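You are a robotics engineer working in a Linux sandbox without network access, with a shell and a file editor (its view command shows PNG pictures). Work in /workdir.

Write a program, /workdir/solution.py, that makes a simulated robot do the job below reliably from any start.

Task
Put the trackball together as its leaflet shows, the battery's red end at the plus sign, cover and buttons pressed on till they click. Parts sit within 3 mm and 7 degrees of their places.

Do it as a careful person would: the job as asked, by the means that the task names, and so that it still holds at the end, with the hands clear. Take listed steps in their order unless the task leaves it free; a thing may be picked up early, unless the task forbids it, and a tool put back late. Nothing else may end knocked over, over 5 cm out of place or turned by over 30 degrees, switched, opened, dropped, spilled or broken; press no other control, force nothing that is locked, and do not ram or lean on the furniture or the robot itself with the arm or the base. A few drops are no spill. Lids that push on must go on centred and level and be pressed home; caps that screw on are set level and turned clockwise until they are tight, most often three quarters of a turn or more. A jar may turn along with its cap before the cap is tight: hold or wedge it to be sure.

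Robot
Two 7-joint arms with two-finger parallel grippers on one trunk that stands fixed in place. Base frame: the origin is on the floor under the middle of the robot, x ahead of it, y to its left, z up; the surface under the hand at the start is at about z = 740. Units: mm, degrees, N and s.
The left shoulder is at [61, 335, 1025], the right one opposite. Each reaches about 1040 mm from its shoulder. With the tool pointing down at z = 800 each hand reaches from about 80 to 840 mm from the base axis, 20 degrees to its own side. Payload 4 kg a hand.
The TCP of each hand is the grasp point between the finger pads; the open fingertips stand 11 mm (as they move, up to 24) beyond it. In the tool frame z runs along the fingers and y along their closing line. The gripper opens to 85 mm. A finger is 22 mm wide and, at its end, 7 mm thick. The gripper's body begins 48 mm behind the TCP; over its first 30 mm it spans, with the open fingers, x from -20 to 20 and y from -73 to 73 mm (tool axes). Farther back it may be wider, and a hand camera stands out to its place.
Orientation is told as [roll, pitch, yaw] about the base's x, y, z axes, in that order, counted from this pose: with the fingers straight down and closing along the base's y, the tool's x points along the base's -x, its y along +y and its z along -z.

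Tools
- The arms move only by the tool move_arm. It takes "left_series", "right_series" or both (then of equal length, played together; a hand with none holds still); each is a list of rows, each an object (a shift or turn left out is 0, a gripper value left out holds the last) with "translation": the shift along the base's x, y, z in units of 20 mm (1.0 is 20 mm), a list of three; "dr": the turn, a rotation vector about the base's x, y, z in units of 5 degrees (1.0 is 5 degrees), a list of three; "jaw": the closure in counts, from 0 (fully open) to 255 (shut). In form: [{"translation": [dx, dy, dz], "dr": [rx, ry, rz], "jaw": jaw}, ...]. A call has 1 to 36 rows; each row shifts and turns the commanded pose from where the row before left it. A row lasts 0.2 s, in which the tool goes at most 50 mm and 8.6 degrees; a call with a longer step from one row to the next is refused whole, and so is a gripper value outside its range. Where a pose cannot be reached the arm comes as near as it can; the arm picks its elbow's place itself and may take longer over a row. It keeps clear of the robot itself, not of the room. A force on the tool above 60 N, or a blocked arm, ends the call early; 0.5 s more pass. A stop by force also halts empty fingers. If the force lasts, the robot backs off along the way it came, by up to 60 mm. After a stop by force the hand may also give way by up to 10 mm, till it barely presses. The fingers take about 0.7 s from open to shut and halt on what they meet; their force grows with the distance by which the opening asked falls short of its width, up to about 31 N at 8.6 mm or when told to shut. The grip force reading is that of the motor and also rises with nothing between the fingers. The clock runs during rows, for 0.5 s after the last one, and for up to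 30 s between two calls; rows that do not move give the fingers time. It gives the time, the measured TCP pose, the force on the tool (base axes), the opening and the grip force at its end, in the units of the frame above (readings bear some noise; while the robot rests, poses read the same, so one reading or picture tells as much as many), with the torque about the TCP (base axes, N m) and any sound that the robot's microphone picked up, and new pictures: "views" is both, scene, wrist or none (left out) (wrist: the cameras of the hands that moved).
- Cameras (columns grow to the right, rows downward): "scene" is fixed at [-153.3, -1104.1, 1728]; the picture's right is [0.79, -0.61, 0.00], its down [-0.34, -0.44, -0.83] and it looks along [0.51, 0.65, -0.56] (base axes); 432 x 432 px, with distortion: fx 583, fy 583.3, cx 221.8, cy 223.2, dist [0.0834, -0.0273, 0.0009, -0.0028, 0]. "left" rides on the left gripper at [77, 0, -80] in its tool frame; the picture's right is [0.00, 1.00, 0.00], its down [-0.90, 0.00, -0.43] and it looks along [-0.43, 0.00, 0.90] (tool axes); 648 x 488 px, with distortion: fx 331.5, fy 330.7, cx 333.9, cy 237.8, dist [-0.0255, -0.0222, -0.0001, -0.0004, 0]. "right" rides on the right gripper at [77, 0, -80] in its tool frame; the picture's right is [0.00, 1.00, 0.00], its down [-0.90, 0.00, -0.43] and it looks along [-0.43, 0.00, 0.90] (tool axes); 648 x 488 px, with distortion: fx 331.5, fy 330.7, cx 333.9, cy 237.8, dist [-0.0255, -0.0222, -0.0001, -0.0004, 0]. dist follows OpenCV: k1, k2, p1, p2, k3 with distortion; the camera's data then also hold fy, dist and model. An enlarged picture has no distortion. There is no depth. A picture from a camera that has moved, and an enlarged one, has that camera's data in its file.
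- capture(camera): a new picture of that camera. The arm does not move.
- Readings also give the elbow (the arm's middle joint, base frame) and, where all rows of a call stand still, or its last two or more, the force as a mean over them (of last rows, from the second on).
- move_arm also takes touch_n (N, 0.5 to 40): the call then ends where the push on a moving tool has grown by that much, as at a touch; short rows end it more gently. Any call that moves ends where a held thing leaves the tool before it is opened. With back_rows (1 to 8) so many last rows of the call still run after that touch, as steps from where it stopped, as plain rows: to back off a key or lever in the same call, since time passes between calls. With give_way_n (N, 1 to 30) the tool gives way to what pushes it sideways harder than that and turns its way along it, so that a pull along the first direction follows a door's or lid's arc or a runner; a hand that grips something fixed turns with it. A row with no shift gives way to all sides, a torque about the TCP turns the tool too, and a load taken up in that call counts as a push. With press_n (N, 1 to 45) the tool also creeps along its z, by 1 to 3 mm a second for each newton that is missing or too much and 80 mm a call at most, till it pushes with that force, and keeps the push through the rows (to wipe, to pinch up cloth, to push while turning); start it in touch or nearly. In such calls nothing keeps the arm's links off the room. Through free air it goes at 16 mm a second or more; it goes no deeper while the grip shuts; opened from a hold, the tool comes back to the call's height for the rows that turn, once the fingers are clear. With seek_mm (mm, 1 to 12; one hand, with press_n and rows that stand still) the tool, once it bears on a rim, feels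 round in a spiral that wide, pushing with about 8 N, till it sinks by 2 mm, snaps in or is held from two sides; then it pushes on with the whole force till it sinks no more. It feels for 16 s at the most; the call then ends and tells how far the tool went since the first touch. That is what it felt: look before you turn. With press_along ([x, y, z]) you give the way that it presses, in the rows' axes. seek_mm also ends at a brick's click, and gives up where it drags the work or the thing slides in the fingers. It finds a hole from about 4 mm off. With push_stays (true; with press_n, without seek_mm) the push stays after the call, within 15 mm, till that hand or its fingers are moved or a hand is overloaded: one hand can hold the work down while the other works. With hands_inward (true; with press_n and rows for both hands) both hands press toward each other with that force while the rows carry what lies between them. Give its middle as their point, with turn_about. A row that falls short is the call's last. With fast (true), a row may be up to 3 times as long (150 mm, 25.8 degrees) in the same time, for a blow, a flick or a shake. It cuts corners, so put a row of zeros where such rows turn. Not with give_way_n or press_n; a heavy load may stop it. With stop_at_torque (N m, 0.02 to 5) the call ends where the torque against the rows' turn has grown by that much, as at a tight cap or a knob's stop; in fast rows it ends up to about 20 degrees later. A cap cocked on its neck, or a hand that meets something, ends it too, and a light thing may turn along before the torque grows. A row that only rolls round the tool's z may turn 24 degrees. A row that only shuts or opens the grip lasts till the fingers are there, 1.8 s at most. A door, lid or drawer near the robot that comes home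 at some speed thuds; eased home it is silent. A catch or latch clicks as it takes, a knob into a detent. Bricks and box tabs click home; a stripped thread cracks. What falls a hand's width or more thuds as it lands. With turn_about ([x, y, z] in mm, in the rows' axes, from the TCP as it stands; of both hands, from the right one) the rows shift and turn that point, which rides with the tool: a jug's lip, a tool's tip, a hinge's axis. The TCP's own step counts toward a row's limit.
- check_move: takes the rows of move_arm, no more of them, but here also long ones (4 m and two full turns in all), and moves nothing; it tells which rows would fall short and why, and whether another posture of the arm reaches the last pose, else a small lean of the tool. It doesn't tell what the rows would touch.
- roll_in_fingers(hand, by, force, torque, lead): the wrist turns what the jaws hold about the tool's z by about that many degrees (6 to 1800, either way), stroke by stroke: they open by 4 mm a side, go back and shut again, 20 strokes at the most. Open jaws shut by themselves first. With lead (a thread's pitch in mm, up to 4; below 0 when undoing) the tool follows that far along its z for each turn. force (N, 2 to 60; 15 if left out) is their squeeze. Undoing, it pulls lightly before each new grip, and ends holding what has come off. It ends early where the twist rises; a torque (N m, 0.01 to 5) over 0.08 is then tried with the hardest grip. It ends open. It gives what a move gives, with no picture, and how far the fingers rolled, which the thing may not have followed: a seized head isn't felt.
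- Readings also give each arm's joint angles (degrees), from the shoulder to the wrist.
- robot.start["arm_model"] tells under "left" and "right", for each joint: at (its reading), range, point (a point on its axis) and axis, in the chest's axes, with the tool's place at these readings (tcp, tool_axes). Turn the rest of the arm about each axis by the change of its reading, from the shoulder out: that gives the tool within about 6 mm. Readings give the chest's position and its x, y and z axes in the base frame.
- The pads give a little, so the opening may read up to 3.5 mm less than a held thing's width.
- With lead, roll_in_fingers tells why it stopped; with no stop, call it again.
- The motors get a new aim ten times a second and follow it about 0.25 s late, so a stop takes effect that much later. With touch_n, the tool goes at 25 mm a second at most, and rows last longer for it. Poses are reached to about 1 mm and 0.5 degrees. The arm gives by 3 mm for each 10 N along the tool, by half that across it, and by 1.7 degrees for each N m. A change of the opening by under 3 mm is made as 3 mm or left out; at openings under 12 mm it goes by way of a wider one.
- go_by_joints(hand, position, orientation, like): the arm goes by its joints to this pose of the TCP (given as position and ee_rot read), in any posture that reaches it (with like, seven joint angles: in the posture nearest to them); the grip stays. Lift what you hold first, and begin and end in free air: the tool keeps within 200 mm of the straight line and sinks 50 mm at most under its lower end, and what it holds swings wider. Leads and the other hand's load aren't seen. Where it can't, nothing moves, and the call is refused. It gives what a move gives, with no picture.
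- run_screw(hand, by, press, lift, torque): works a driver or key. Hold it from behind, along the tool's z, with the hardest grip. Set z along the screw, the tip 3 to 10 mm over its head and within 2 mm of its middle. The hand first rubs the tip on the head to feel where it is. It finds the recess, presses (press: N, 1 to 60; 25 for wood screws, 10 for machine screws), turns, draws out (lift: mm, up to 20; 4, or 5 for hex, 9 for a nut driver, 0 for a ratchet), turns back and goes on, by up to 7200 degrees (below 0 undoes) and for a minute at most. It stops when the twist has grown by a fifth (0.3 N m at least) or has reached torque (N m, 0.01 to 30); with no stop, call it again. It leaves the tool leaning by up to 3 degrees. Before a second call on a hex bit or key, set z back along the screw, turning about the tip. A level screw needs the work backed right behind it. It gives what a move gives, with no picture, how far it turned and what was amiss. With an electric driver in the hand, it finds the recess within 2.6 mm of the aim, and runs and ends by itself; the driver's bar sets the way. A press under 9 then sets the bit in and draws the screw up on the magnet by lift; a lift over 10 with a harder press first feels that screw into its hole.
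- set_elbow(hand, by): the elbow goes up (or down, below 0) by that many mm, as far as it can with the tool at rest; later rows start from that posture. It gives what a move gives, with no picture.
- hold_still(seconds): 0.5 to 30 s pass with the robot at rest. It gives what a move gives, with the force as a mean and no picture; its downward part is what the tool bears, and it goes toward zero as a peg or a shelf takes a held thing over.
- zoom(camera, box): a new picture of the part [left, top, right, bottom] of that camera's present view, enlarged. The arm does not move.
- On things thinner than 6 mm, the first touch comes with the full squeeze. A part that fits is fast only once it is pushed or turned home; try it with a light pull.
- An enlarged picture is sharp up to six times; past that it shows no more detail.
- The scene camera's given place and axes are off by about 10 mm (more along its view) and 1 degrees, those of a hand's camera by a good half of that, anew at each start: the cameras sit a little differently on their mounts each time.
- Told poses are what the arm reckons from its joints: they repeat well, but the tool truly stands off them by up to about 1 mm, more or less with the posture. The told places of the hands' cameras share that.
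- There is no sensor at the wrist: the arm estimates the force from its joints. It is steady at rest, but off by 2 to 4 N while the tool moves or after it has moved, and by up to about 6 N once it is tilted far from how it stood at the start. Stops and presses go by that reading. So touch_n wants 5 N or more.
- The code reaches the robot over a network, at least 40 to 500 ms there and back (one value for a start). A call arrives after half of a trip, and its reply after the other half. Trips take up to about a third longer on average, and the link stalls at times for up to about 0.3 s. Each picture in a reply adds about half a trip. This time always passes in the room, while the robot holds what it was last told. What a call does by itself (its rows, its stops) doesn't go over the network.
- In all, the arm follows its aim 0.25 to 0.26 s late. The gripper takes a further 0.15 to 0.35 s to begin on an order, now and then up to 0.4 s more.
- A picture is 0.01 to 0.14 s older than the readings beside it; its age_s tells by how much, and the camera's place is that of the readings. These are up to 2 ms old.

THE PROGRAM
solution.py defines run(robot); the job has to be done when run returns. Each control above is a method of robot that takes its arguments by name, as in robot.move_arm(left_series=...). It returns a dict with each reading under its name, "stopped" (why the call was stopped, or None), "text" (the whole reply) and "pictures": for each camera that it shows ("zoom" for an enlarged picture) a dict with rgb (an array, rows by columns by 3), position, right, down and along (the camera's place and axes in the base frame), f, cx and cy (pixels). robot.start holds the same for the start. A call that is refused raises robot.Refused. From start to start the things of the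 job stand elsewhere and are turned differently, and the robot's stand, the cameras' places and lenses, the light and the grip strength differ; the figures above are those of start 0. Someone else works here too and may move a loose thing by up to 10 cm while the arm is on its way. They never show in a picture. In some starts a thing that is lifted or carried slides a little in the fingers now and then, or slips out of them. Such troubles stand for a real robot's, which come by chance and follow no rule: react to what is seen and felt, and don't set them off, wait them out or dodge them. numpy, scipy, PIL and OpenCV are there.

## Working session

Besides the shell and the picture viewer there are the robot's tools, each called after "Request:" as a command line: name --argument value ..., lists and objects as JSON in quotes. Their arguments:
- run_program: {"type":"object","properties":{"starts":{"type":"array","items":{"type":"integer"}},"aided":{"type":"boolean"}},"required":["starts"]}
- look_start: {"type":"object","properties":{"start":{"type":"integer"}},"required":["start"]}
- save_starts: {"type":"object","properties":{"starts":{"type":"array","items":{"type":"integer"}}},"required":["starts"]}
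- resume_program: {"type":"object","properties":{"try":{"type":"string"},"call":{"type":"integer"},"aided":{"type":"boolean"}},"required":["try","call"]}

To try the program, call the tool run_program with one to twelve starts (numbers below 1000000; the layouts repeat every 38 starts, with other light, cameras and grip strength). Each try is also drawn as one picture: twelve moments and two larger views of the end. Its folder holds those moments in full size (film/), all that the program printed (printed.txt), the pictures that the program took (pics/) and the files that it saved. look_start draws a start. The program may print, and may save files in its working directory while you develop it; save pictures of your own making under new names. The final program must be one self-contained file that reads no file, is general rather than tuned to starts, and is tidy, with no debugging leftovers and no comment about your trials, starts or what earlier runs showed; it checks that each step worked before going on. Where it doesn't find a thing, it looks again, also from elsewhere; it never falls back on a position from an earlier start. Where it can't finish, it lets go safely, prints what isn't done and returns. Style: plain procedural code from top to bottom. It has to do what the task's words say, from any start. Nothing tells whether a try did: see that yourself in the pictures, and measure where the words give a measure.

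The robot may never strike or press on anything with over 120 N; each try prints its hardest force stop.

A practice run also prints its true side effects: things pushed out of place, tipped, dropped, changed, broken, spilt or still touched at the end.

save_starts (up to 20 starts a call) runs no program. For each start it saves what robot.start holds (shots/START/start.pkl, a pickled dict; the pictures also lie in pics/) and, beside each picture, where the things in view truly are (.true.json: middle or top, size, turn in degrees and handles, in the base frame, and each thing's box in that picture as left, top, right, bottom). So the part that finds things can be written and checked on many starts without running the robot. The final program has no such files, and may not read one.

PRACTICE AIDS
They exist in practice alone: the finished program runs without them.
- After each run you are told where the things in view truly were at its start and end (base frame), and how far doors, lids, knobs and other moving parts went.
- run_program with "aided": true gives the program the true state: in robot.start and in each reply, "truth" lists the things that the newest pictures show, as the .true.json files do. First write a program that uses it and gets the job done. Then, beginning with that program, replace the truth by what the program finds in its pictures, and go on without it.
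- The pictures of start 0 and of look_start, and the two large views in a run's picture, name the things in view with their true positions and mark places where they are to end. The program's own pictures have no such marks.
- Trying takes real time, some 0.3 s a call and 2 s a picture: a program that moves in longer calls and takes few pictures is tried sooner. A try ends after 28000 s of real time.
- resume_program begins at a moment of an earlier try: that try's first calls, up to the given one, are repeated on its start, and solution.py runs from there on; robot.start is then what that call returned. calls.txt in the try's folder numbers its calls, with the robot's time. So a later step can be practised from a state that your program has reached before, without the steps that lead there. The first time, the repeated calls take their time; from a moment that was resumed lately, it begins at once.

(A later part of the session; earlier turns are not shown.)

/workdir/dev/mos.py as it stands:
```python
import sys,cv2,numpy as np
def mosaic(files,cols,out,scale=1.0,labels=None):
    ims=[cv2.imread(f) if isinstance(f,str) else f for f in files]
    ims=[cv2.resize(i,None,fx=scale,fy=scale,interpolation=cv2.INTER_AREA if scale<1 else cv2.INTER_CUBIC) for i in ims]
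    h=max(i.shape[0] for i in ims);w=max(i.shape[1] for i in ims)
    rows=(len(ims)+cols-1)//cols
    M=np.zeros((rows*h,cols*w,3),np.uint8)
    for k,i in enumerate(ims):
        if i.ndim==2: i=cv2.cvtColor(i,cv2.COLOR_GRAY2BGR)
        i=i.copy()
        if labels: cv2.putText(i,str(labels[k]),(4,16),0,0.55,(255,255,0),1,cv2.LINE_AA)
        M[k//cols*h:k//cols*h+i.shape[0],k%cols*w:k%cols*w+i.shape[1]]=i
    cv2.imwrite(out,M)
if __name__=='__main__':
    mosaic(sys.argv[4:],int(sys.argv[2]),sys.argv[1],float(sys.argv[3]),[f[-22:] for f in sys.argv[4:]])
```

```bash
cd /workdir/dev; cat a_geom.py b_shapes.py c_see.py
```

```text
import functools
import math

import cv2
import numpy as np
from scipy.spatial import ConvexHull
from scipy.spatial.transform import Rotation

# ---------------------------------------------------------------------------
# Poses are 4 x 4 matrices, in mm and degrees.
# ---------------------------------------------------------------------------


def shift(x=0.0, y=0.0, z=0.0):
    pose = np.eye(4)
    pose[:3, 3] = x, y, z
    return pose


def turn(x=0.0, y=0.0, z=0.0):
    """A pose that only turns, by this rotation vector."""
    pose = np.eye(4)
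    pose[:3, :3] = Rotation.from_rotvec([x, y, z], degrees=True).as_matrix()
    return pose


def nudge(pose, step):
    """Shifts a pose by step[:3] and turns it about its own origin by step[3:], in its parent's axes."""
    out = turn(*step[3:]) @ pose
    out[:3, 3] = pose[:3, 3] + step[:3]
    return out


def inverse(pose):
    return np.linalg.inv(pose)


def apply(pose, points):
    return np.asarray(points, float) @ pose[:3, :3].T + pose[:3, 3]


def step_between(start, end):
    """The step for which nudge(start, step) is end."""
    spin = Rotation.from_matrix(end[:3, :3] @ start[:3, :3].T).as_rotvec(degrees=True)
    return np.r_[end[:3, 3] - start[:3, 3], spin]


def heading(pose):
    return math.degrees(math.atan2(pose[1, 0], pose[0, 0]))


def norm(vector):
    return float(np.linalg.norm(vector))


def unit(vectors):
    return vectors / (np.linalg.norm(vectors, axis=-1, keepdims=True) + 1e-12)


# ---------------------------------------------------------------------------
# Shapes: convex solids, and points along their edges to look for in pictures.
# ---------------------------------------------------------------------------


def rounded(length, width, radius=0.0, x=0.0, y=0.0, steps=6):
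    """The corners of a rectangle with rounded corners."""
    corners = []
    for quarter, (sx, sy) in enumerate([(1, 1), (-1, 1), (-1, -1), (1, -1)]):
        for angle in np.radians(90 * quarter + np.linspace(0, 90, steps + 1 if radius else 1)):
            corners.append([x + sx * (length / 2 - radius) + radius * math.cos(angle),
                            y + sy * (width / 2 - radius) + radius * math.sin(angle)])
    return np.array(corners)


def circle(radius, x=0.0, y=0.0, steps=36):
    angles = np.arange(steps) * 2 * math.pi / steps
    return np.c_[x + radius * np.cos(angles), y + radius * np.sin(angles)]


def layers(*outlines):
    """Stacks (outline, height) pairs into a cloud of corners."""
    return np.vstack([np.c_[outline, np.full(len(outline), z)] for outline, z in outlines])


def box(x0, x1, y0, y1, z0, z1):
    return np.array([[x, y, z] for x in (x0, x1) for y in (y0, y1) for z in (z0, z1)], float)


def edge_points(a, b, face1, face2, spacing):
    count = max(1, round(norm(b - a) / spacing))
    return [np.r_[a + (b - a) * (k + 0.5) / count, unit(b - a), face1, face2] for k in range(count)]


def solid(corners, tone=None, spacing=2.0):
    """The convex hull of the corners. With a tone, its outline is looked for in pictures."""
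    hull = ConvexHull(corners)
    edges = []
    for face, neighbours in enumerate(hull.neighbors if tone else []):
        for k, other in enumerate(neighbours):
            normal, other_normal = hull.equations[face, :3], hull.equations[other, :3]
            if other > face and normal @ other_normal < 0.99999:
                a, b = corners[np.delete(hull.simplices[face], k)]
                edges += edge_points(a, b, normal, other_normal, spacing)
    return {"corners": corners[hull.vertices], "planes": np.unique(hull.equations.round(5), axis=0),
            "edges": np.reshape(edges, (-1, 12)), "tone": tone}


def marking(outline, z, tone, spacing=1.5, hole=False):
    """The border of a flat patch that faces up, or of a hole in one; the outline runs anticlockwise."""
    corners = layers((outline, z))
    up = np.array([0.0, 0.0, 1.0])
    edges = []
    for a, b in zip(corners, np.roll(corners, -1, axis=0)):
        outward = unit(np.cross(b - a, up)) * (-1 if hole else 1)
        edges += edge_points(a, b, up, unit(0.01 * outward - up), spacing)
    return {"edges": np.array(edges), "tone": tone}


def placed(pieces, pose):
    """The pieces of a shape, carried to a pose."""
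    out, back = [], inverse(pose)
    for piece in pieces:
        edges = (piece["edges"].reshape(-1, 3) @ pose[:3, :3].T).reshape(-1, 12)
        edges[:, :3] += pose[:3, 3]
        out.append({"edges": edges, "tone": piece["tone"]})
        if "planes" in piece:
            out[-1].update(corners=apply(pose, piece["corners"]), planes=piece["planes"] @ back)
    return out


def solids_of(pieces):
    return [piece for piece in pieces if "planes" in piece]


def rays_hit(pieces, starts, ends, margin=0.0):
    """Which of the segments pass through one of the solids, grown by the margin."""
    starts, ends = np.broadcast_arrays(starts, ends)
    hit = np.zeros(len(starts), bool)
    for piece in solids_of(pieces):
        normals, offsets = piece["planes"][:, :3], piece["planes"][:, 3] - margin
        a, b = starts @ normals.T + offsets, ends @ normals.T + offsets
        crossing = a / np.where(abs(a - b) < 1e-9, 1e-9, a - b)
        enter = np.where(a > 0, np.where(b > 0, 2.0, crossing), 0.0).max(axis=1, initial=0.0)
        leave = np.where((a <= 0) & (b > 0), crossing, 1.0).min(axis=1, initial=1.0)
        hit |= enter < leave
    return hit


# ---------------------------------------------------------------------------
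# The trackball's parts and the gripper. A part's frame lies in the middle of
# its underside, x along its length; that of battery and ball lies in their centre.
# ---------------------------------------------------------------------------

TABLE = 740.0
BAY, WELL = -43.0, 26.15  # where the battery bay and the ball's well lie along the base's y


def base_shape():
    a, b = 4.65, 1.12
    cross = np.array([[a, -b], [a, b], [b, b], [b, a], [-b, a], [-b, b], [-a, b], [-a, -b], [-b, -b], [-b, -a], [b, -a], [b, -b]])
    plate = rounded(128, 136, 15)
    pieces = [solid(layers((plate, 1.2), (plate, 9), (rounded(126, 134, 14), 10)), "dark", 4.0),
              marking(cross + [46.4, -42.4], 10.1, "light", 1.3), marking(rounded(4.5, 24.9, 0, 30.5, BAY), 27, "red", 2.5)]
    for side in (1, -1):
        pin, point = circle(2, 17.05 * side, WELL, 10), circle(0.75, 17.05 * side, WELL, 10)
        pieces += [solid(layers((pin, 10), (pin, 15.6), (point, 17.8)), "light", 2.5),
                   solid(box(26 * side, 33 * side, BAY - 12.5, BAY + 12.5, 10, 26.9)),
                   solid(box(41.7 * side, 52.7 * side, 6.3, 38.3, 10, 20))]
        pieces += [solid(box(18 * side, 22 * side, BAY + 8 * k, BAY + 12 * k, 10, 20)) for k in (1, -1)]
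    for angle in (45, 135, 225, 315):
        pieces += [solid(apply(shift(y=WELL) @ turn(z=angle), box(inner, 31, -4, 4, 10, top)))
                   for inner, top in ((22, 21), (27, 29))]
    return pieces


def sensor_shape():
    return [solid(box(-22, 22, -12, 12, 0.3, 1.8), "green"), solid(box(-9, 9, -12, 12, 1.8, 10), "dark"),
            marking(circle(3, steps=12), 10, "red"),
            *[marking(circle(2.75, x, 0, 12), 1.8, "green", hole=True) for x in (17, -17)]]


def battery_shape():
    return [solid(layers((circle(7, steps=32), start), (circle(7, steps=32), end))[:, [2, 0, 1]], tone)
            for start, end, tone in ((-25, 11, "blue"), (11, 23.3, "red"))]


def cup_shape():
    wall = circle(26, steps=48)
    return [solid(layers((wall, 0), (wall, 15.5), (circle(25.5, steps=48), 16)), "white", 4.0),
            marking(circle(23), 16, "light", 4.0, hole=True),
            *placed([marking(circle(14), 0, "white", 4.0, hole=True)], turn(x=180))]


def cover_shape():
    rim = rounded(78, 38, 8)
    return [solid(layers((rim, 19), (rim, 22), (rounded(74, 34, 6), 24)), "green", 2.5),
            solid(box(-36.5, 36.5, -16.75, 16.75, 0, 19), "green", 2.5)]


def button_shape():
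    rim, face = rounded(52, 20, 5), rounded(49, 17, 3.5)
    return [solid(layers((face, 10), (rim, 11.5), (rim, 20.5), (face, 22)), "orange"),
            solid(box(-13, 13, -2, 2, 0, 10), "dark")]


def ball_shape():
    k = np.arange(400) + 0.5
    height, around = 1 - 2 * k / len(k), k * math.pi * (3 - math.sqrt(5))
    across = np.sqrt(1 - height ** 2)
    return [solid(21.7 * np.c_[across * np.cos(around), across * np.sin(around), height], "red", 6.0)]


def leaflet_shape():
    """The leaflet and its prop, with room to spare at the sides; its frame lies in the middle of its foot."""
    return [solid(np.vstack([box(0, 193, -240, 240, -1, 0), box(153, 160, -240, 240, 264, 265)]))]


SHAPES = {"base": base_shape(), "sensor": sensor_shape(), "battery": battery_shape(), "cup": cup_shape(),
          "cover": cover_shape(), "button": button_shape(), "ball": ball_shape(), "leaflet": leaflet_shape()}
CRADLE = [solid(box(-20, 20, -16, 16, -11, -3.6))]  # what a raised battery lies in, in the battery's frame

# Where each kind of part belongs in the base's frame, and in how many turns about its own z it is the same.
SEATS = {"sensor": [shift(0, WELL, 10)], "battery": [shift(0, BAY, 17)], "cup": [shift(0, WELL, 21)],
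         "cover": [shift(0, BAY, 11)], "button": [shift(x, 22.3, 12) @ turn(z=90) for x in (47.1, -47.1)],
         "ball": [shift(0, WELL, 42)]}
SYMMETRY = {"sensor": 2, "battery": 1, "cup": 24, "cover": 2, "button": 2, "ball": 24}


def fingertip(width):
    """How far the fingertips stand beyond the TCP at this opening."""
    return math.sqrt(57.5 ** 2 - (width / 2 - 5.7) ** 2) - 33


@functools.lru_cache(maxsize=None)
def visible_pads(width):
    """The finger pads as the camera sees them, and the links that hide their rear ends."""
    tip, inner = fingertip(width), width / 2
    outline = rounded(21.6, 75, 4.5, 0, tip - 37.2, 3)
    outline[:, 1] = np.maximum(outline[:, 1], tip - 37.2)
    pad = layers((outline, inner + 0.1), (outline, inner + 6.8))[:, [0, 2, 1]]
    links = [solid(box(-8, 8, inner + 7, inner + 14, tip - 60, tip - 8) * [1, side, 1]) for side in (1, -1)]
    return [solid(pad * [1, side, 1], "dark") for side in (1, -1)], links + [solid(box(-20, 20, -70, 70, -90, tip - 38))]


@functools.lru_cache(maxsize=None)
def finger_shape(width):
    """Pads, their links and the palm, in the tool's frame."""
    tip, inner = fingertip(width), width / 2
    knuckle = box(-14, 14, inner + 2, inner + 32, tip - 48, tip - 38)
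    crank = 0.68 - 0.8 * width / 85
    span, level = 37.6 + 31.7 * math.cos(crank), 31.7 * math.sin(crank) - 83.5
    finger = [(box(-11, 11, inner, inner + 7.5, tip - 37.5, tip), 2.0),
              (np.vstack([box(-7.5, 7.5, inner + 6, inner + 13.5, tip - 20, tip - 6.5), knuckle]), 3.0),
              (np.vstack([knuckle, box(-14, 14, 0, span, level - 8, level + 6), box(-20, 20, 0, 36, -78, -48)]), 8.0)]
    return [solid(corners * [1, side, 1], "dark", spacing) for corners, spacing in finger for side in (1, -1)]


@functools.lru_cache(maxsize=None)
def hand_shape(width):
    """The fingers, with the gripper's body, its camera and the wrist."""
    body = [box(-54, 40, -45, 45, -130, -78), box(66, 100, -22, 22, -125, -81), box(-47, 84, -47, 47, -330, -125)]
    return finger_shape(width) + [solid(corners, "dark", 15.0) for corners in body]


# ---------------------------------------------------------------------------
# Pictures, and fitting shapes to the edges in them
# ---------------------------------------------------------------------------

CAMERA_ON_TOOL = shift(77, 0, -80) @ turn(y=-25.5) @ turn(z=90)

# For each tone: two ways to weigh log red, green and blue, of which one falls by about 1 or more
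# on the way out of a thing of that colour.
TONES = {"dark": [[-2.4, -2.4, 0.8]] * 2, "light": [[1.2, 1.2, 1.6]] * 2, "white": [[-8, 0, 10], [0, 0, 2]],
         "red": [[4, -4, 0]] * 2, "orange": [[5, -2.5, -2.5], [5, -5, 0]], "green": [[-6.7, 6.7, 0]] * 2,
         "blue": [[-3.3, 0, 3.3]] * 2}
STILL_COLOURED = {"red": 4.0, "orange": 5.3, "green": 1.5, "blue": 0.4}  # above this level the colour has not ended


def make_view(picture, hand, width):
    """A hand camera's picture, with the told poses of camera and tool and the opening of the fingers."""
    camera = np.eye(4)
    axes = np.array([picture["right"], picture["down"], picture["along"]], float).T
    camera[:3, :3] = Rotation.from_matrix(axes).as_matrix()
    camera[:3, 3] = picture["position"]
    return {"hand": hand, "rgb": np.ascontiguousarray(picture["rgb"]), "width": width,
            "tool": camera @ inverse(CAMERA_ON_TOOL),
            "focal": np.array([picture["f"], picture.get("fy", picture["f"])], float),
            "centre": np.array([picture["cx"], picture["cy"]], float),
            "dist": np.array(picture.get("dist", np.zeros(5)), float)}


def camera_pose(view, mounts):
    return view["tool"] @ nudge(CAMERA_ON_TOOL, mounts[view["hand"]])


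def project(view, points):
    """Pixels of points that are given in the camera's frame."""
    flat = np.clip(points[..., :2] / np.maximum(points[..., 2:], 1.0), -1.4, 1.4)
    x, y = flat[..., 0], flat[..., 1]
    k1, k2, p1, p2, k3 = view["dist"]
    r2 = x * x + y * y
    gain = 1 + r2 * (k1 + r2 * (k2 + r2 * k3))
    bent = np.stack([x * gain + 2 * p1 * x * y + p2 * (r2 + 2 * x * x),
                     y * gain + 2 * p2 * x * y + p1 * (r2 + 2 * y * y)], axis=-1)
    return bent * view["focal"] + view["centre"]


def in_picture(view, pixels, border=2.0):
    height, width = view["rgb"].shape[:2]
    return ((pixels >= border) & (pixels <= [width - 1 - border, height - 1 - border])).all(axis=-1)


def sample(image, pixels):
    """The image's values at a two-dimensional array of pixels."""
    pixels = pixels.astype(np.float32)
    return cv2.remap(image, pixels[..., 0], pixels[..., 1], cv2.INTER_LINEAR, borderMode=cv2.BORDER_REPLICATE)


def outline_in_view(view, camera, pieces, pose, blockers):
    """The points of a thing's outline that a view shows: place, pixel, outward normal, px per mm and tone."""
    eye = apply(inverse(pose), camera[:3, 3])
    to_camera = inverse(camera) @ pose
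    edges, tones, on_solid = [np.zeros((0, 12))], [], []
    for piece in pieces:
        towards = eye - piece["edges"][:, :3]
        facing = [(piece["edges"][:, k:k + 3] * towards).sum(axis=1) > 0 for k in (6, 9)]
        edges.append(piece["edges"][facing[0] != facing[1] if "planes" in piece else facing[0]])
        tones += [piece["tone"]] * len(edges[-1])
        on_solid += ["planes" in piece] * len(edges[-1])
    edges, tones, on_solid = np.vstack(edges), np.array(tones, str), np.array(on_solid, bool)
    points, towards = edges[:, :3], unit(eye - edges[:, :3])
    outward = unit(np.cross(edges[:, 3:6], towards))
    outward *= np.sign((outward * (edges[:, 6:9] + edges[:, 9:12])).sum(axis=1))[:, None]
    local = apply(to_camera, points)
    pixels = project(view, local)
    along = project(view, apply(to_camera, points + 0.1 * edges[:, 3:6])) - pixels
    normals = unit(np.c_[along[:, 1], -along[:, 0]])
    normals *= np.sign(((project(view, apply(to_camera, points + outward)) - pixels) * normals).sum(axis=1))[:, None]
    scale = view["focal"][0] / np.maximum(local[:, 2], 1.0)
    keep = in_picture(view, pixels, 4.0) & (local[:, 2] > 30) & (np.linalg.norm(along, axis=1) > 0.03 * scale)
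    beside = points + 0.5 * outward
    for piece in solids_of(pieces):
        same = (on_solid & (tones == piece["tone"]))[keep, None]
        keep[keep] = ~rays_hit([piece], (beside + towards * 0.6)[keep] - 80 * same * towards[keep], eye, -0.1)
    keep[keep] = ~rays_hit(blockers, apply(pose, points + 2.0 * towards)[keep], camera[:3, 3], 0.7)
    return {"points": points[keep], "pixels": pixels[keep], "normals": normals[keep], "scale": scale[keep],
            "tones": tones[keep]}


def find_edges(view, outline, reach):
    """Looks along each outline normal, up to reach mm, for the step in its tone. Gives offsets (px) and weights."""
    count = len(outline["pixels"])
    if not count:
        return np.zeros(0), np.zeros(0)
    if "smooth" not in view:
        view["smooth"] = cv2.GaussianBlur(view["rgb"].astype(np.float32), (0, 0), 0.7)
    half = 12
    spacing = np.maximum(reach * outline["scale"] / half, 0.45)
    along = np.arange(-half - 4, half + 5) * spacing[:, None]
    normals = outline["normals"]
    line = outline["pixels"][:, None] + along[..., None] * normals[:, None]
    tangent = (np.c_[-normals[:, 1], normals[:, 0]] * np.clip(0.3 * outline["scale"], 0.5, 2.0)[:, None])[:, None]
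    colours = np.mean([sample(view["smooth"], line + k * tangent) for k in (-2, -1, 0, 1, 2)], axis=0)
    level = np.einsum("nkc,nwc->nkw", np.log(colours + 8.0), np.array([TONES[tone] for tone in outline["tones"]]))
    before, beyond = (level[:, :-8] + level[:, 1:-7] + level[:, 2:-6]) / 3, (level[:, 6:-2] + level[:, 7:-1] + level[:, 8:]) / 3
    ended = level[:, 8:, :1] < np.array([STILL_COLOURED.get(tone, np.inf) for tone in outline["tones"]])[:, None, None]
    drop = (before - beyond) * ended
    merit = (np.minimum(drop, 4) + 0.8 * (level[:, 3:-5] - level[:, 5:-3]) * ended).max(axis=2)
    distance = abs(along[:, 4:-4]) / np.maximum(reach * outline["scale"], 2.0)[:, None]
    best = np.argmax(np.where(distance <= 1, merit * (1 - 0.3 * distance ** 2), -9), axis=1)
    rows = np.arange(count)
    # The edge lies where the colour is half way between those of its two sides.
    window = colours[rows[:, None], best[:, None] + np.arange(9)]
    inside, outside = window[:, :2].mean(axis=1), window[:, -2:].mean(axis=1)
    contrast = inside - outside
    share = ((window - outside[:, None]) * contrast[:, None]).sum(axis=2) / ((contrast ** 2).sum(axis=1) + 1e-6)[:, None]
    offsets = (best - half + np.clip(share, 0, 1).sum(axis=1) - 4.5) * spacing
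    return offsets, np.clip(drop[rows, best].max(axis=1) - 0.6, 0, 1)


def fit(terms, start, sigma, reaches):
    """Finds the parameters that lay outlines onto the edges in pictures.

    A term is (view, pieces, poses, blockers), where poses(parameters) gives the camera's and the thing's pose.
    Gives the parameters, their covariance, and for each term the number of outline points in view and of those
    that lie on an edge.
    """
    start, sigma = np.array(start, float), np.array(sigma, float)
    params, counts, stiffness = start.copy(), [], np.eye(len(start))
    for reach in reaches:
        slopes, misses, weights, sizes, scales = [], [], [], [], []
        for view, pieces, poses, blockers in terms:
            camera, pose = poses(params)
            outline = outline_in_view(view, camera, pieces, pose, blockers)
            offsets, found = find_edges(view, outline, reach)
            columns = []
            for delta in np.eye(len(params)) * 0.01:
                camera, pose = poses(params + delta)
                moved = project(view, apply(inverse(camera) @ pose, outline["points"])) - outline["pixels"]
                columns.append((moved * outline["normals"]).sum(axis=1) / outline["scale"] / 0.01)
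            slopes.append(np.array(columns).T * sigma)
            misses.append(offsets / outline["scale"])
            weights.append(found)
            scales.append(outline["scale"])
            sizes.append(len(found))
        slopes, misses, weights, scales = np.vstack(slopes), *map(np.concatenate, (misses, weights, scales))
        noise = np.maximum(0.15 + 0.35 / scales, 0.2 * reach)
        step = np.zeros(len(params))
        for slack in (4.0, 2.5, 1.5, 1.0, 1.0):
            trust = weights / (1 + ((misses - slopes @ step) / (slack * noise)) ** 2) ** 2 / (2 * noise) ** 2
            stiffness = slopes.T @ (slopes * trust[:, None]) + np.eye(len(params))
            step = np.linalg.solve(stiffness, slopes.T @ (trust * misses) - (params - start) / sigma)
        params = params + step * sigma
        on_edge = (weights > 0.2) & (abs(misses - slopes @ step) < 2 * noise)
        counts = [(len(part), int(part.sum())) for part in np.split(on_edge, np.cumsum(sizes)[:-1])]
    return params, np.linalg.inv(stiffness) * np.outer(sigma, sigma), np.array(counts)
```

```bash
cd /workdir/dev; cat d_move.py e_find.py
```

```text
# ---------------------------------------------------------------------------
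# Moving the arms
# ---------------------------------------------------------------------------

SIDE = {"left": 1, "right": -1}
DOWN = turn(y=180)


def tool_at(x, y, z, yaw=0.0, pitch=0.0, roll=0.0):
    return shift(x, y, z) @ turn(z=yaw) @ turn(y=pitch) @ turn(x=roll) @ DOWN


def angles_of(tool):
    """Yaw, pitch and roll of a tool pose."""
    return Rotation.from_matrix((tool @ DOWN)[:3, :3]).as_euler("ZYX", degrees=True)


def raised(pose, by):
    return shift(z=by) @ pose


def wrapped(angle):
    return (angle + 180) % 360 - 180


def postures(hand, tools):
    """Joint angles for a stack of tool poses with the elbow up, and the wrist's distance from the shoulder."""
    side = SIDE[hand]
    span = tools[:, :3, 3] - 309.5 * tools[:, :3, 2] - [60, 330 * side, 1025]
    stretch = np.linalg.norm(span, axis=1, keepdims=True)
    line = span / stretch
    forward = np.minimum((421 ** 2 - 314.5 ** 2 + stretch ** 2) / (2 * stretch), 420.9)
    elbow = forward * line + np.sqrt(421 ** 2 - forward ** 2) * unit([0, 0, 1] - line * line[:, 2:])
    upper, lower, pointing = unit(elbow), unit(span - elbow), tools[:, :3, 2]
    elbow_axis, wrist_axis = unit(np.cross([0, 0, 1], line)), unit(np.cross(lower, pointing))

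    def angle(a, b, axis):
        return np.degrees(np.arctan2((np.cross(a, b) * axis).sum(axis=1), (a * b).sum(axis=1)))

    joints = np.c_[-side * np.degrees(np.arctan2(line[:, 1], line[:, 0])), np.degrees(np.arccos(upper[:, 2])),
                   np.zeros(len(tools)), angle(upper, lower, elbow_axis), side * angle(elbow_axis, wrist_axis, lower),
                   angle(lower, pointing, wrist_axis), side * angle(wrist_axis, -tools[:, :3, 1], pointing)]
    return joints, stretch[:, 0]


def strain(hand, tools):
    """How near each tool pose is to the arm's limits: 0 is at ease, over 1 is out of reach."""
    joints, stretch = postures(hand, np.asarray(tools))
    return np.max([np.zeros(len(joints)), (stretch - 700) / 30, (abs(joints[:, 6]) - 150) / 20,
                   (joints[:, 5] - 100) / 13, (30 - joints[:, 5]) / 16, (joints[:, 3] - 125) / 15,
                   (abs(joints[:, 4]) - 120) / 40], axis=0)


def path_between(start, end, laps=0, stride=40.0):
    """Tool poses on the straight way between two, with this many extra turns about the upright."""
    first, last = np.r_[start[:3, 3], angles_of(start)], np.r_[end[:3, 3], angles_of(end)]
    change = last - first
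    change[3] = wrapped(change[3]) + 360 * laps
    count = max(1, math.ceil(max(norm(change[:3]) / stride, abs(change[3:]).sum() / 8.0)))
    return [tool_at(*(first + change * (k + 1) / count)) for k in range(count)]


def way_round(hand, start, end, last_joint, stride=40.0):
    """The path between two tool poses on which the last joint stays in its range."""
    options = []
    for laps in (0, 1, -1):
        path = path_between(start, end, laps, stride)
        roll = np.unwrap(np.r_[last_joint, postures(hand, np.array(path))[0][:, 6]], period=360)
        options.append((max(abs(roll[-1]) - 176, 0), len(path), laps, path))
    return min(options, key=lambda option: option[:3])[3]


def drawn_in(hand, tool):
    """The pose, drawn toward the shoulder as far as it lies out of reach."""
    span = tool[:3, 3] - 309.5 * tool[:3, 2] - [60, 330 * SIDE[hand], 1025]
    excess = max(0.0, norm(span[:2]) - math.sqrt(max(730 ** 2 - span[2] ** 2, 0)))
    return shift(*(-unit(span[:2]) * excess)) @ tool


def command(job, name, **arguments):
    """Calls one of the robot's controls and keeps its readings."""
    reply = getattr(job["robot"], name)(**arguments)
    job["readings"].update({key: value for key, value in reply.items() if key != "pictures"})
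    job["clicks"] += any(sound in str(reply.get("heard")) for sound in ("snap", "click"))
    note_reply(job, name, arguments, reply)
    return reply


def read_tool(job, hand):
    roll, pitch, yaw = job["readings"][hand + "_ee_rot"]
    return tool_at(*job["readings"][hand + "_position"], yaw, pitch, roll)


def tool_pose(job, hand):
    """Where the tool is, in the frame in which its camera's last picture was told."""
    return nudge(read_tool(job, hand), job["offsets"][hand])


def opening(job, hand):
    return float(job["readings"][hand + "_grip_width"])


def jaw_counts(width):
    return int(round(np.interp(width, [0, 8.8, 18.4, 31.2, 45.1, 58.3, 72.5, 85.2], [255, 230, 200, 160, 120, 80, 40, 0])))


def follow(job, hand, path, width=None, **options):
    """Takes the tool through a list of poses. Gives the last reply; its "stopped" tells of an early end."""
    rows = []
    for start, end in zip([tool_pose(job, hand)] + path, path):
        step = step_between(start, end)
        rows.append({"translation": (step[:3] / 20).tolist(), "dr": (step[3:] / 5).tolist()})
        if width is not None:
            rows[-1]["jaw"] = jaw_counts(width)
    for first in range(0, len(rows), 36):
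        reply = command(job, "move_arm", **{hand + "_series": rows[first:first + 36]}, **options)
        if reply["stopped"]:
            break
    return reply


def move_to(job, hand, tool, stride=25.0, width=None, **options):
    return follow(job, hand, path_between(tool_pose(job, hand), tool, 0, stride), width, **options)


def set_fingers(job, hand, width):
    return command(job, "move_arm", **{hand + "_series": [{"jaw": jaw_counts(width)}, {}]})


def look(job, hand, target=None, radius=60.0):
    """A picture from a hand's camera: all of its view, or enlarged around a point."""
    if target is None:
        picture = command(job, "capture", camera=hand)["pictures"][hand]
    else:
        whole = make_view(job["robot"].start["pictures"][hand], hand, 0.0)
        whole["tool"] = tool_pose(job, hand)
        local = apply(inverse(camera_pose(whole, job["mounts"])), target)
        size = np.array(whole["rgb"].shape[1::-1], float)
        half = size * np.clip(radius * whole["focal"][0] / max(local[2], 50) / size[1], 0.1, 0.5)
        middle = np.clip(project(whole, local), half, size - half)
        window = [int(edge) for edge in np.r_[middle - half, middle + half]]
        picture = command(job, "zoom", camera=hand, box=window)["pictures"]["zoom"]
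    view = make_view(picture, hand, opening(job, hand))
    view["tool"][:3, 3] -= job["biases"][hand]
    job["offsets"][hand] = step_between(read_tool(job, hand), view["tool"])
    note_view(job, view)
    return view


def aimed_at(target, distance, yaw, pitch):
    """The tool pose from which the camera looks straight at a point."""
    tool = tool_at(0, 0, 0, yaw, pitch)
    camera = tool @ CAMERA_ON_TOOL
    return shift(*(target - distance * camera[:3, 2] - camera[:3, 3])) @ tool


# ---------------------------------------------------------------------------
# Finding things on the table
# ---------------------------------------------------------------------------

CELL, MAP_CORNER, MAP_SIZE = 2.0, np.array([320.0, -560.0]), (300, 560)

# For each kind of thing: its colour, the height of its coloured top, that top's outline, and a hole in it.
LOOKS = {"base": ("dark", 10, rounded(128, 136, 15), None),
         "sensor": ("green", 2, rounded(44, 24), rounded(18, 24)),
         "battery": ("blue", 9, rounded(36, 14), None),
         "cup": ("pale", 10, circle(26), circle(12)),
         "cover": ("teal", 18, rounded(78, 38, 8), None),
         "button": ("orange", 20, rounded(52, 20, 5), None),
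         "ball": ("red", 24, circle(22), None)}

# The ways in which each kind of thing can rest on the table, about the middle of its coloured top.
HALF_TURN = turn(z=180)
ON_SIDE = shift(0, 16, 10) @ turn(x=90)
RESTS = {"base": [turn(z=angle) for angle in (0, 90, 180, 270)],
         "sensor": [shift()],
         "battery": [shift(7, 0, 7), HALF_TURN @ shift(7, 0, 7)],
         "cup": [shift(), shift(z=16) @ turn(x=180)],
         "cover": [shift()],
         "button": [shift(), shift(z=7), ON_SIDE, HALF_TURN @ ON_SIDE, shift(z=22) @ turn(x=180)],
         "ball": [shift(z=22)]}
# How far a thing's lowest point is above the table: on the table, and in its cradle, holder or stand.
SUPPORTS = {"sensor": [0.3], "battery": [0, 4], "cup": [0], "cover": [0], "button": [0, 7], "ball": [0.3, 4.3]}


def ramp(values, low, high):
    return np.clip((values - low) / (high - low), 0, 1)


def colours_of(view):
    """For each colour, how much each pixel has it. The table's wood sets the white balance."""
    if "colours" not in view:
        smooth = cv2.GaussianBlur(view["rgb"].astype(np.float32), (0, 0), 1.0)
        red, green, blue = np.moveaxis(np.log(smooth + 8), 2, 0)
        u, v = red - green, blue - green
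        wood = (abs(u - 0.24) < 0.12) & (abs(v + 0.52) < 0.16) & (green > 4.2)
        if wood.mean() > 0.05:
            u, v = u - np.median(u[wood]) + 0.24, v - np.median(v[wood]) - 0.52
        neutral = ramp(v - 0.5 * u, -0.58, -0.4) * ramp(abs(u - 0.1), 0.45, 0.3)
        view["colours"] = {"red": ramp(u, 0.9, 1.3) * ramp(v, -0.8, -0.6),
                           "orange": ramp(u - v, 1.2, 1.6) * ramp(v, -0.55, -0.75),
                           "teal": ramp(u, -0.1, -0.4) * ramp(v, -0.45, -0.3),
                           "green": ramp(u, 0.05, -0.25) * ramp(v, -0.2, -0.4),
                           "blue": ramp(v - u, -0.1, 0.2) * ramp(v, -0.15, 0.05),
                           "pale": neutral * ramp(green, 3.8, 4.3), "dark": neutral * ramp(green, 4.8, 4.4),
                           "wood": ramp(np.hypot(u - 0.24, 0.7 * (v + 0.5)), 0.15, 0.07)}
    return view["colours"]


def from_above(job, view, image, height):
    """An image of a view laid onto the table's map at a height, and the cells that the view shows."""
    hidden = np.zeros(image.shape[:2], np.uint8)
    to_camera = inverse(camera_pose(view, job["mounts"]))
    for piece in finger_shape(round(view["width"])):
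        corners = project(view, apply(to_camera @ view["tool"], piece["corners"]))
        cv2.fillConvexPoly(hidden, cv2.convexHull(corners.astype(np.int32)), 1)
    cells = np.stack([*np.meshgrid(*map(np.arange, MAP_SIZE), indexing="ij"), np.zeros(MAP_SIZE)], axis=-1)
    local = apply(to_camera, cells * CELL + [*MAP_CORNER, TABLE + height])
    pixels = project(view, local)
    shown = in_picture(view, pixels) & (local[..., 2] > 30) & (sample(cv2.dilate(hidden, np.ones((9, 9))), pixels) == 0)
    return sample(image.astype(np.float32), pixels), shown


def colour_map(job, views, colour, height):
    layers_seen = [from_above(job, view, colours_of(view)[colour], height) for view in views]
    total = sum(values * shown for values, shown in layers_seen)
    return (total / np.maximum(sum(shown * 1.0 for _, shown in layers_seen), 1)).astype(np.float32)


def stamp(outline, angle, radius):
    """A turned outline, filled, on a square of map cells."""
    image = np.zeros((2 * radius + 1,) * 2, np.uint8)
    corners = apply(turn(z=angle), layers((outline, 0)))[:, 1::-1] / CELL + radius
    return cv2.fillConvexPoly(image, (corners * 16).astype(np.int32), 1, shift=4)


def best_matches(image, kernels, count, apart):
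    """The best places of turned kernels on a map: (response, pose on the table) for each."""
    responses = np.array([cv2.filter2D(image, -1, kernel, borderType=cv2.BORDER_CONSTANT) for kernel in kernels.values()])
    best, matches = responses.max(axis=0), []
    for _ in range(count):
        row, column = np.unravel_index(best.argmax(), best.shape)
        angle = list(kernels)[responses[:, row, column].argmax()]
        matches.append((float(best[row, column]), shift(*(MAP_CORNER + [row * CELL, column * CELL]), TABLE) @ turn(z=angle)))
        cv2.circle(best, (int(column), int(row)), round(apart / CELL), -1.0, -1)
    return matches


def patches_like(job, kind, views):
    """Where the views show a patch with the colour and outline of a kind of thing."""
    colour, height, outline, hole = LOOKS[kind]
    radius, kernels = round(np.linalg.norm(outline, axis=1).max() / CELL) + 8, {}
    for angle in [0] if kind in ("cup", "ball") else range(0, 180, 10):
        whole = stamp(outline, angle, radius)
        inside = whole if hole is None else whole * (1 - stamp(hole, angle, radius))
        around = cv2.dilate(whole, np.ones((3, 3)), iterations=5) - whole
        kernels[angle] = (inside / inside.sum() - around / around.sum()).astype(np.float32)
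    matches = best_matches(colour_map(job, views, colour, height), kernels, 8, 0.9 * np.ptp(outline[:, 1]))
    return [(response, pose) for response, pose in matches if response > max(0.15, 0.4 * matches[0][0])]


def find_leaflet(job, views):
    """The pose of the leaflet's foot, where pale card begins behind the bare table, as a list of one or none."""
    strips = [rounded(12, 400, 0, x) for x in (6, -6)]
    kernels = {angle: (stamp(strips[0], angle, 102) - 1.0 * stamp(strips[1], angle, 102)).astype(np.float32) / 1200
               for angle in range(-12, 13, 3)}
    response, pose = best_matches(colour_map(job, views, "pale", 2), kernels, 1, 1)[0]
    return [pose] if response > 0.15 else []


def refine(job, pieces, pose, views, sigma, reaches, others=()):
    """Lays a shape onto the views. Gives its pose, and the share and number of outline points that lie on edges."""
    terms = []
    for view in views:
        camera = camera_pose(view, job["mounts"])
        if in_picture(view, project(view, apply(inverse(camera), pose[:3, 3])), -60):
            terms.append((view, pieces, lambda step, camera=camera: (camera, nudge(pose, step)),
                          placed(finger_shape(round(view["width"])), view["tool"]) + list(others)))
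    if not terms:
        return pose, 0.0, 0
    step, _, counts = fit(terms, np.zeros(6), sigma, reaches)
    return nudge(pose, step), counts[:, 1].sum() / max(counts[:, 0].sum(), 1), counts[:, 1].sum()


def candidates(job, kind, pieces, views):
    """The poses at which the views show a kind of thing, the most convincing first."""
    found = []
    loose = 0.01 if kind == "base" else 1.0
    for response, patch in patches_like(job, kind, views):
        if any(np.all(abs(apply(inverse(foot), patch[:3, 3])[:2] - [150, 0]) < [150, 210]) for foot in job["leaflets"]):
            continue
        fits = []
        for rest in RESTS[kind]:
            pose = refine(job, pieces, patch @ rest, views, [6, 6, loose, loose, loose, 8], [8, 5])[0]
            fits.append(refine(job, pieces, pose, views, [3, 3, 3 * loose, 6 * loose, 6 * loose, 5], [3, 2, 1.5, 1.5]))
        pose, share, count = max(fits, key=lambda result: result[1])
        note("  candidate", kind, pose[:3, 3], share, count, response) if share > 0.5 else None
        if share > (0.35 if kind == "base" else 0.55) and count >= 20:
            found.append((share * math.sqrt(response), pose))
    poses = []
    for _, pose in sorted(found, key=lambda candidate: -candidate[0]):
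        if all(norm(middle_of(kind, pose) - middle_of(kind, other)) > 17 for other in poses):
            poses.append(pose)
    return poses


def middle_of(kind, pose):
    return apply(pose, solids_of(SHAPES[kind])[0]["corners"].mean(axis=0))


def lowest(pieces, pose):
    return min(apply(pose, piece["corners"])[:, 2].min() for piece in solids_of(pieces))


def plain(kind, pose):
    """The pose without the turns that make no difference to a ball or a battery."""
    if kind == "ball":
        return shift(*pose[:3, 3])
    if kind == "battery":
        return shift(*pose[:3, 3]) @ turn(z=heading(pose)) @ turn(y=-math.degrees(math.asin(np.clip(pose[2, 0], -1, 1))))
    return pose


def settled(kind, pose, slack):
    """The pose set level, if it nearly is, and onto what bears it, if it is within the slack of that."""
    pose = plain(kind, pose)
    axis = max(np.vstack([pose[:3, :3].T, -pose[:3, :3].T]), key=lambda direction: direction[2])
    if axis[2] > math.cos(math.radians(8)):
        middle = middle_of(kind, pose)
        pose = shift(*middle) @ turn(*np.degrees(np.cross(axis, [0, 0, 1]))) @ shift(*-middle) @ pose
    gaps = lowest(SHAPES[kind], pose) - TABLE - np.array(SUPPORTS[kind])
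    gap = gaps[abs(gaps).argmin()]
    return raised(pose, -gap) if abs(gap) < slack or gaps[0] < 0 else pose


def assembly(job):
    """The base with the parts that are fitted to it."""
    return SHAPES["base"] + [piece for kind, pose in job["fitted"] for piece in placed(SHAPES[kind], pose)]


def surroundings(job, but=None):
    """The solids of all known things, but for one loose part."""
    pieces = placed(assembly(job), job["base"]) + [piece for foot in job["leaflets"] for piece in placed(SHAPES["leaflet"], foot)]
    for part in job["loose"]:
        if part is not but:
            pieces += placed(SHAPES[part["kind"]], part["pose"])
        if part["kind"] == "battery" and 2 < part["pose"][2, 3] - TABLE - 7 < 6.5:
            pieces += placed(CRADLE, part["pose"])
    return solids_of(pieces)


def map_clutter(job, views):
    """For each cell of the table's map, how far it is from anything but bare wood and the known things."""
    bare = np.zeros(MAP_SIZE, np.uint8)
    for view in views:
        wood, shown = from_above(job, view, colours_of(view)["wood"], 0.0)
        bare |= shown & (wood > 0.5)
    bare = cv2.morphologyEx(bare, cv2.MORPH_OPEN, np.ones((3, 3)))
    for pieces, pose in [(SHAPES["base"], job["base"])] + [(SHAPES[part["kind"]], part["pose"]) for part in job["loose"]]:
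        corners = np.vstack([apply(pose, piece["corners"]) for piece in solids_of(pieces)])
        outline = cv2.convexHull(((corners[:, :2] - MAP_CORNER) / CELL)[:, ::-1].round().astype(np.int32))
        cv2.polylines(cv2.fillConvexPoly(bare, outline, 1), [outline], True, 1, 5)
    bare = cv2.morphologyEx(bare, cv2.MORPH_CLOSE, np.ones((4, 4)))
    return cv2.distanceTransform(bare, cv2.DIST_L2, 5) * CELL


def room_at(job, points):
    cells = np.clip(((points[:, :2] - MAP_CORNER) / CELL).round().astype(int), 0, np.array(MAP_SIZE) - 1)
    return job["room"][cells[:, 0], cells[:, 1]]
```

```bash
cd /workdir/dev; cat f_plan.py; cat dbg.py v1.py; nproc
```

```text
# ---------------------------------------------------------------------------
# Choosing how to take a part
# ---------------------------------------------------------------------------

# Where a part can be pinched: the point between the pads, the turn of their closing line from the part's y,
# the width, how far the tips may reach past the point (best first), and the cost of choosing this pinch.
PINCHES = {"sensor": [((0, 0, 6), 0, 24, (3.0, 2.0), 0)],
           "battery": [((x, 0, 0), angle, 14, (4.0, 3.0, 2.3, 1.6), abs(x) / 20) for x in (0, 5, -5) for angle in (0, 180)],
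           "cup": [((0, 0, 9), 0, 52, (5.0, 3.0), 0)],
           "cover": [((x, 0, 20), 0, 38, (9.0, 5.0), abs(x) / 12) for x in (0, 14, -14)] + [((0, 0, 20), 90, 78, (9.0, 5.0), 2)],
           "button": [((x, 0, 16), 0, 20, (4.5, 3.0, 2.0), abs(x) / 25) for x in (0, 12, -12)] + [((0, 0, 16), 90, 52, (5.0, 3.0), 3)],
           "ball": [((0, 0, 0), 0, 44, (6.0,), 0)]}
MAY_FALL = {"sensor": 4.0, "button": 5.5, "ball": 4.0}  # how far above its seat a part may be let go
HOVER = 46.0


@functools.lru_cache(maxsize=None)
def grips_of(kind):
    """All grips of a kind of part: the tool's poses in the part's frame, their widths and their costs."""
    leans = [0, 5, 10, 15, 20, *range(27, 180, 7)] if kind != "ball" else [0, 5, 10, 15, 20, 27, 34]
    grips = [(shift(*point) @ turn(z=angle) @ turn(y=lean) @ DOWN @ shift(aside, 0, bite - fingertip(width)), width,
              cost + 0.25 * (bites[0] - bite) * 4 / bites[0] + (aside / 8) ** 2)
             for point, angle, width, bites, cost in PINCHES[kind] for lean in {*leans, *(-lean for lean in leans)}
             for aside in (0, 3, -3, 6, -6) for bite in bites]
    return tuple(np.array(column) for column in zip(*grips))


def same_poses(kind, poses):
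    return np.array([pose @ turn(z=360 * k / SYMMETRY[kind]) for pose in poses for k in range(SYMMETRY[kind])])


def depth_outside(points, piece, reach):
    """Roughly the least distance of the points from a solid, or the reach if it is more."""
    low, high = piece["corners"].min(axis=0) - reach, piece["corners"].max(axis=0) + reach
    near = points[np.all((points > low) & (points < high), axis=1)]
    return (near @ piece["planes"][:, :3].T + piece["planes"][:, 3]).max(axis=1).min(initial=reach)


def cloud_of(pieces):
    return np.vstack([np.vstack([piece["edges"][:, :3], piece["corners"]]) for piece in solids_of(pieces)])


def clearance(pieces, tool, solids, reach=8.0):
    """The gap between a shape that rides on the tool and the solids around it."""
    points = apply(tool, cloud_of(pieces))
    low, high = points.min(axis=0) - reach, points.max(axis=0) + reach
    near = [piece for piece in solids if np.all(piece["corners"].max(axis=0) > low) and np.all(piece["corners"].min(axis=0) < high)]
    corners = apply(inverse(tool), np.vstack([np.zeros((0, 3))] + [piece["corners"] for piece in near]))
    return min([depth_outside(points, piece, reach) for piece in near]
               + [depth_outside(corners, piece, reach) for piece in solids_of(pieces)])


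def stance_costs(hand, tools, widths):
    """How awkward each tool pose is for an arm; endless where it is out of reach or too near the table."""
    flat = tools.reshape(-1, 4, 4)
    costs = np.full(len(flat), np.inf)
    widths = np.broadcast_to(widths, tools.shape[:-2]).ravel()
    for width in np.unique(widths):
        rows = np.flatnonzero((widths == width) & (flat[:, 2, 2] < -0.45))
        corners = np.vstack([piece["corners"] for piece in hand_shape(width)])
        heights = flat[rows, 2, :3] @ corners.T + flat[rows, 2, 3:] - TABLE
        low = (heights - np.where(corners[:, 2] < -40, 6.0, 0.0)).min(axis=1)
        effort = np.maximum(strain(hand, flat[rows]), strain(hand, raised(flat[rows], HOVER)))
        lean = np.degrees(np.arccos(np.minimum(-flat[rows, 2, 2], 1)))
        cost = 1.2 * effort ** 2 + (lean / 22) ** 2 + 0.4 * np.maximum(3 - low, 0) ** 2
        costs[rows] = np.where((effort < 1) & (low > 1.5), cost, np.inf)
    return costs.reshape(tools.shape[:-2])


def crowding(job, tool, width, solids):
    """The cost of the fingers' nearness to other things at a tool pose; endless where they would touch."""
    gap = min(clearance(hand_shape(min(width + 5, 85)), tool, solids, 5.0), clearance(finger_shape(width)[:2], tool, solids, 5.0))
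    if gap < 0.3:
        return np.inf
    points = apply(tool, cloud_of(finger_shape(min(width + 8, 85))))
    points = points[points[:, 2] < TABLE + 38]
    return 2.5 * ((5 - gap) / 5) ** 2 + 5 * np.sum(room_at(job, points) < 2) / max(len(points), 50)


def best_stance(job, tools, costs, width, solids):
    """The cheapest of the tool poses, as (cost, index)."""
    best = (np.inf, 0)
    for k in np.argsort(costs):
        if costs[k] >= best[0]:
            break
        best = min(best, (costs[k] + crowding(job, tools[k], width, solids), k))
    return best


def plan_move(job, part, goals, fall=0.0):
    """The best hand and grip to bring a loose part to one of the goals, or None."""
    kind = part["kind"]
    grips, widths, grip_costs = grips_of(kind)
    starts, ends = same_poses(kind, [part["pose"]]), same_poses(kind, goals)
    picks, places = starts[None] @ grips[:, None], raised(ends, fall)[None] @ grips[:, None]
    solids = surroundings(job, part)
    options = []
    for hand in SIDE:
        pick_costs, place_costs = stance_costs(hand, picks, widths[:, None]), stance_costs(hand, places, widths[:, None])
        for failed_hand, failed in job["failed grips"]:
            alike = (np.linalg.norm(picks[..., :3, 3] - failed[:3, 3], axis=-1) < 8) & (abs(picks[..., :3, 1] @ failed[:3, 1]) > 0.95)
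            pick_costs += alike * (1.0 + (hand == failed_hand) + (picks[..., :3, 0] @ failed[:3, 0] > 0.99))
        least = grip_costs + pick_costs.min(axis=1) + place_costs.min(axis=1)
        options += [(least[g], hand, g, pick_costs[g], place_costs[g]) for g in np.flatnonzero(np.isfinite(least))]
    best = None
    for tried, (least, hand, g, pick_costs, place_costs) in enumerate(sorted(options, key=lambda option: option[0])):
        if best and (least > best["cost"] or tried > 400):
            break
        pick_cost, start = best_stance(job, picks[g], pick_costs, widths[g], solids)
        if pick_cost < np.inf:
            place_cost, end = best_stance(job, places[g], place_costs, widths[g], solids)
            cost = grip_costs[g] + pick_cost + place_cost
            if cost < (best["cost"] if best else np.inf):
                best = {"cost": cost, "part": part, "hand": hand, "grip": grips[g], "width": widths[g],
                        "start": starts[start], "goal": ends[end]}
    return best


def free_spots(job, part, count):
    """Places on the table where a part can be set down and taken again, handiest first."""
    spots = np.array([[x, y, TABLE] for x in range(400, 720, 10) for y in range(-320, 330, 10)], float)
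    room = room_at(job, spots)
    for piece in surroundings(job, part):
        outline = cv2.convexHull(piece["corners"][:, :2].astype(np.float32))
        room = np.minimum(room, [-cv2.pointPolygonTest(outline, spot[:2], True) for spot in spots])
    need = np.linalg.norm(cloud_of(SHAPES[part["kind"]])[:, :2], axis=1).max() + 8
    stretch = np.hypot(spots[:, 0] - 60, abs(spots[:, 1]) + 330)
    merit = np.minimum(room, need + 25) - 0.4 * np.maximum(stretch - 690, 0)
    chosen = []
    for k in np.argsort(-merit):
        if room[k] > need and len(chosen) < count and all(norm(spots[k] - other) > 60 for other in chosen):
            chosen.append(spots[k])
    return chosen


def plan_detour(job, part, goals):
    """A move to a free spot from which the part can be brought to one of the goals, or None."""
    kind, best = part["kind"], None
    for spot in free_spots(job, part, 4):
        for rest in WAYSIDE_RESTS[kind]:
            for angle in range(0, 360, 45):
                pose = shift(*spot) @ turn(z=angle) @ rest
                first = plan_move(job, part, [pose])
                there = dict(part, pose=pose)
                second = first and plan_move(dict(job, loose=[there if other is part else other for other in job["loose"]]),
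                                             there, goals, MAY_FALL.get(kind, 0.0))
                if second and (not best or first["cost"] + second["cost"] < best["cost"]):
                    best = dict(first, cost=first["cost"] + second["cost"], detour=True)
        if best:
            break
    return best


WAYSIDE_RESTS = {"sensor": [shift()], "battery": [shift(z=7)], "cup": [shift()], "cover": [shift()],
                 "button": [shift(), ON_SIDE], "ball": [shift(z=22)]}


import sys,pickle,os
sys.path.insert(0,'/workdir/dev')
from mos import mosaic
import numpy as np, cv2
np.set_printoptions(precision=2,suppress=True,linewidth=170)
def load(*names):
    g={'__name__':'sol'}
    for n in names: exec(compile(open(f'/workdir/dev/{n}.py').read(),n,'exec'),g)
    return g
def gam(rgb,g=0.6): return (255*(rgb[...,::-1]/255.)**g).astype('uint8').copy()
def overlay(G,view,items,reach=1.0,z=2,crop=True,size=None):
    im=cv2.resize(gam(view['rgb']),None,fx=z,fy=z,interpolation=cv2.INTER_CUBIC);allp=[]
    for camera,pieces,pose,bl in items:
        o=G['outline_in_view'](view,camera,pieces,pose,bl)
        off,w=G['find_edges'](view,o,reach)
        for p,n,d,k,s in zip(o['pixels'],o['normals'],off,w,o['scale']):
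            q=(p+0.5)*z-0.5;allp.append(q)
            c=(0,0,255) if k<0.2 else (0,255,0) if abs(d/s)<2*(0.15+0.35/s) else (0,255,255)
            cv2.circle(im,(int(q[0]*8),int(q[1]*8)),9,c,-1,cv2.LINE_AA,3)
    if crop and allp:
        a=np.array(allp);lo=np.maximum(a.min(0)-25,0).astype(int);hi=(a.max(0)+25).astype(int)
        im=im[lo[1]:hi[1],lo[0]:hi[0]]
    if size:
        k=min(size/im.shape[1],size/im.shape[0]);im=cv2.resize(im,None,fx=k,fy=k,interpolation=cv2.INTER_AREA)
    return im
def orth(G,v,cam,o,ax,ay,xr,yr,s=5,grid=10,g=0.55,gain=None):
    xs=np.arange(xr[0],xr[1],1/s);ys=np.arange(yr[1],yr[0],-1/s)
    X,Y=np.meshgrid(xs,ys)
    P=np.array(o)+X[...,None]*np.array(ax)+Y[...,None]*np.array(ay)
    uv=G['project'](v,G['apply'](G['inverse'](cam),P)).astype('float32')
    im=cv2.remap(gam(v['rgb'],g),uv[...,0],uv[...,1],cv2.INTER_CUBIC)
    if gain: im=np.clip((im.astype(float)-np.percentile(im,1))*gain,0,255).astype('uint8')
    ov=im.copy()
    for x in range(int(np.ceil(xr[0]/grid))*grid,int(xr[1]),grid):
        u=int(round((x-xr[0])*s));cv2.line(ov,(u,0),(u,im.shape[0]),(255,255,0),1);cv2.putText(im,str(x),(u+1,10),0,0.4,(0,255,255),1)
    for y in range(int(np.ceil(yr[0]/grid))*grid,int(yr[1]),grid):
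        u=int(round((yr[1]-y)*s));cv2.line(ov,(0,u),(im.shape[1],u),(255,255,0),1);cv2.putText(im,str(y),(0,u-1),0,0.4,(0,255,255),1)
    return cv2.addWeighted(im,0.75,ov,0.25,0)
def wire(G,v,cam,pieces,pose,z=2,g=0.55,gain=None,col=(0,255,0)):
    im=cv2.resize(gam(v['rgb'],g),None,fx=z,fy=z,interpolation=cv2.INTER_CUBIC)
    if gain: im=np.clip((im.astype(float)-np.percentile(im,1))*gain,0,255).astype('uint8')
    eye=G['apply'](G['inverse'](pose),cam[:3,3]);sol=[p for p in pieces if 'planes' in p]
    for p in pieces:
        e=p['edges'];to=G['unit'](eye-e[:,:3]);f1=(e[:,6:9]*to).sum(1)>0;f2=(e[:,9:]*to).sum(1)>0
        k=(f1!=f2)|(f1&f2&((e[:,6:9]*e[:,9:]).sum(1)<0.93));k&=~G['rays_hit'](sol,e[:,:3]+to*0.3,eye,-0.1)
        for q in G['project'](v,G['apply'](G['inverse'](cam)@pose,e[k,:3])):
            q=(q+0.5)*z-0.5;cv2.circle(im,(int(q[0]*8),int(q[1]*8)),5,col,-1,cv2.LINE_AA,3)
    return im
import json,glob
def pics(run):
    out=[]
    for f in sorted(glob.glob(f'/workdir/runs/{run}*/pics/*.png')):
        j=json.load(open(f[:-4]+'.json'));j['rgb']=cv2.imread(f)[...,::-1].copy();j['name']=os.path.basename(f)[:-4];out.append(j)
    return out
def loadlog(path):
    L,T=pickle.load(open(path,'rb'))
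    bias={v['hand']:v['tool'][:3,3]-v['read'][:3,3] for v in L if v['tag']=='start'}
    for v in L: v['rgb']=cv2.imdecode(v['rgb'],1);v['tool'][:3,3]-=bias[v['hand']]
    return L,T
def loadviews(run):
    out=[];p=glob.glob(f'/workdir/runs/{run}*/views.pkl')[0]
    with open(p,'rb') as f:
        while True:
            try: v=pickle.load(f)
            except EOFError: break
            v['rgb']=cv2.imdecode(v['rgb'],1);out.append(v)
    return out
ALL=['a_geom','b_shapes','c_see','d_move','e_find','f_plan','g_job']
def loadall():
    G=load(*ALL);G['note']=lambda *a:print(*a);return G
from dbg import *
import sys
G=loadall();V=loadviews(sys.argv[1])
ks=eval(sys.argv[2]);cols=int(sys.argv[3]);sc=float(sys.argv[4])
mosaic([gam(V[k]['rgb']) for k in ks],cols,'/tmp/a.png',sc,[f"{k} w{V[k]['width']} t{V[k]['clock']}" for k in ks])
2
```

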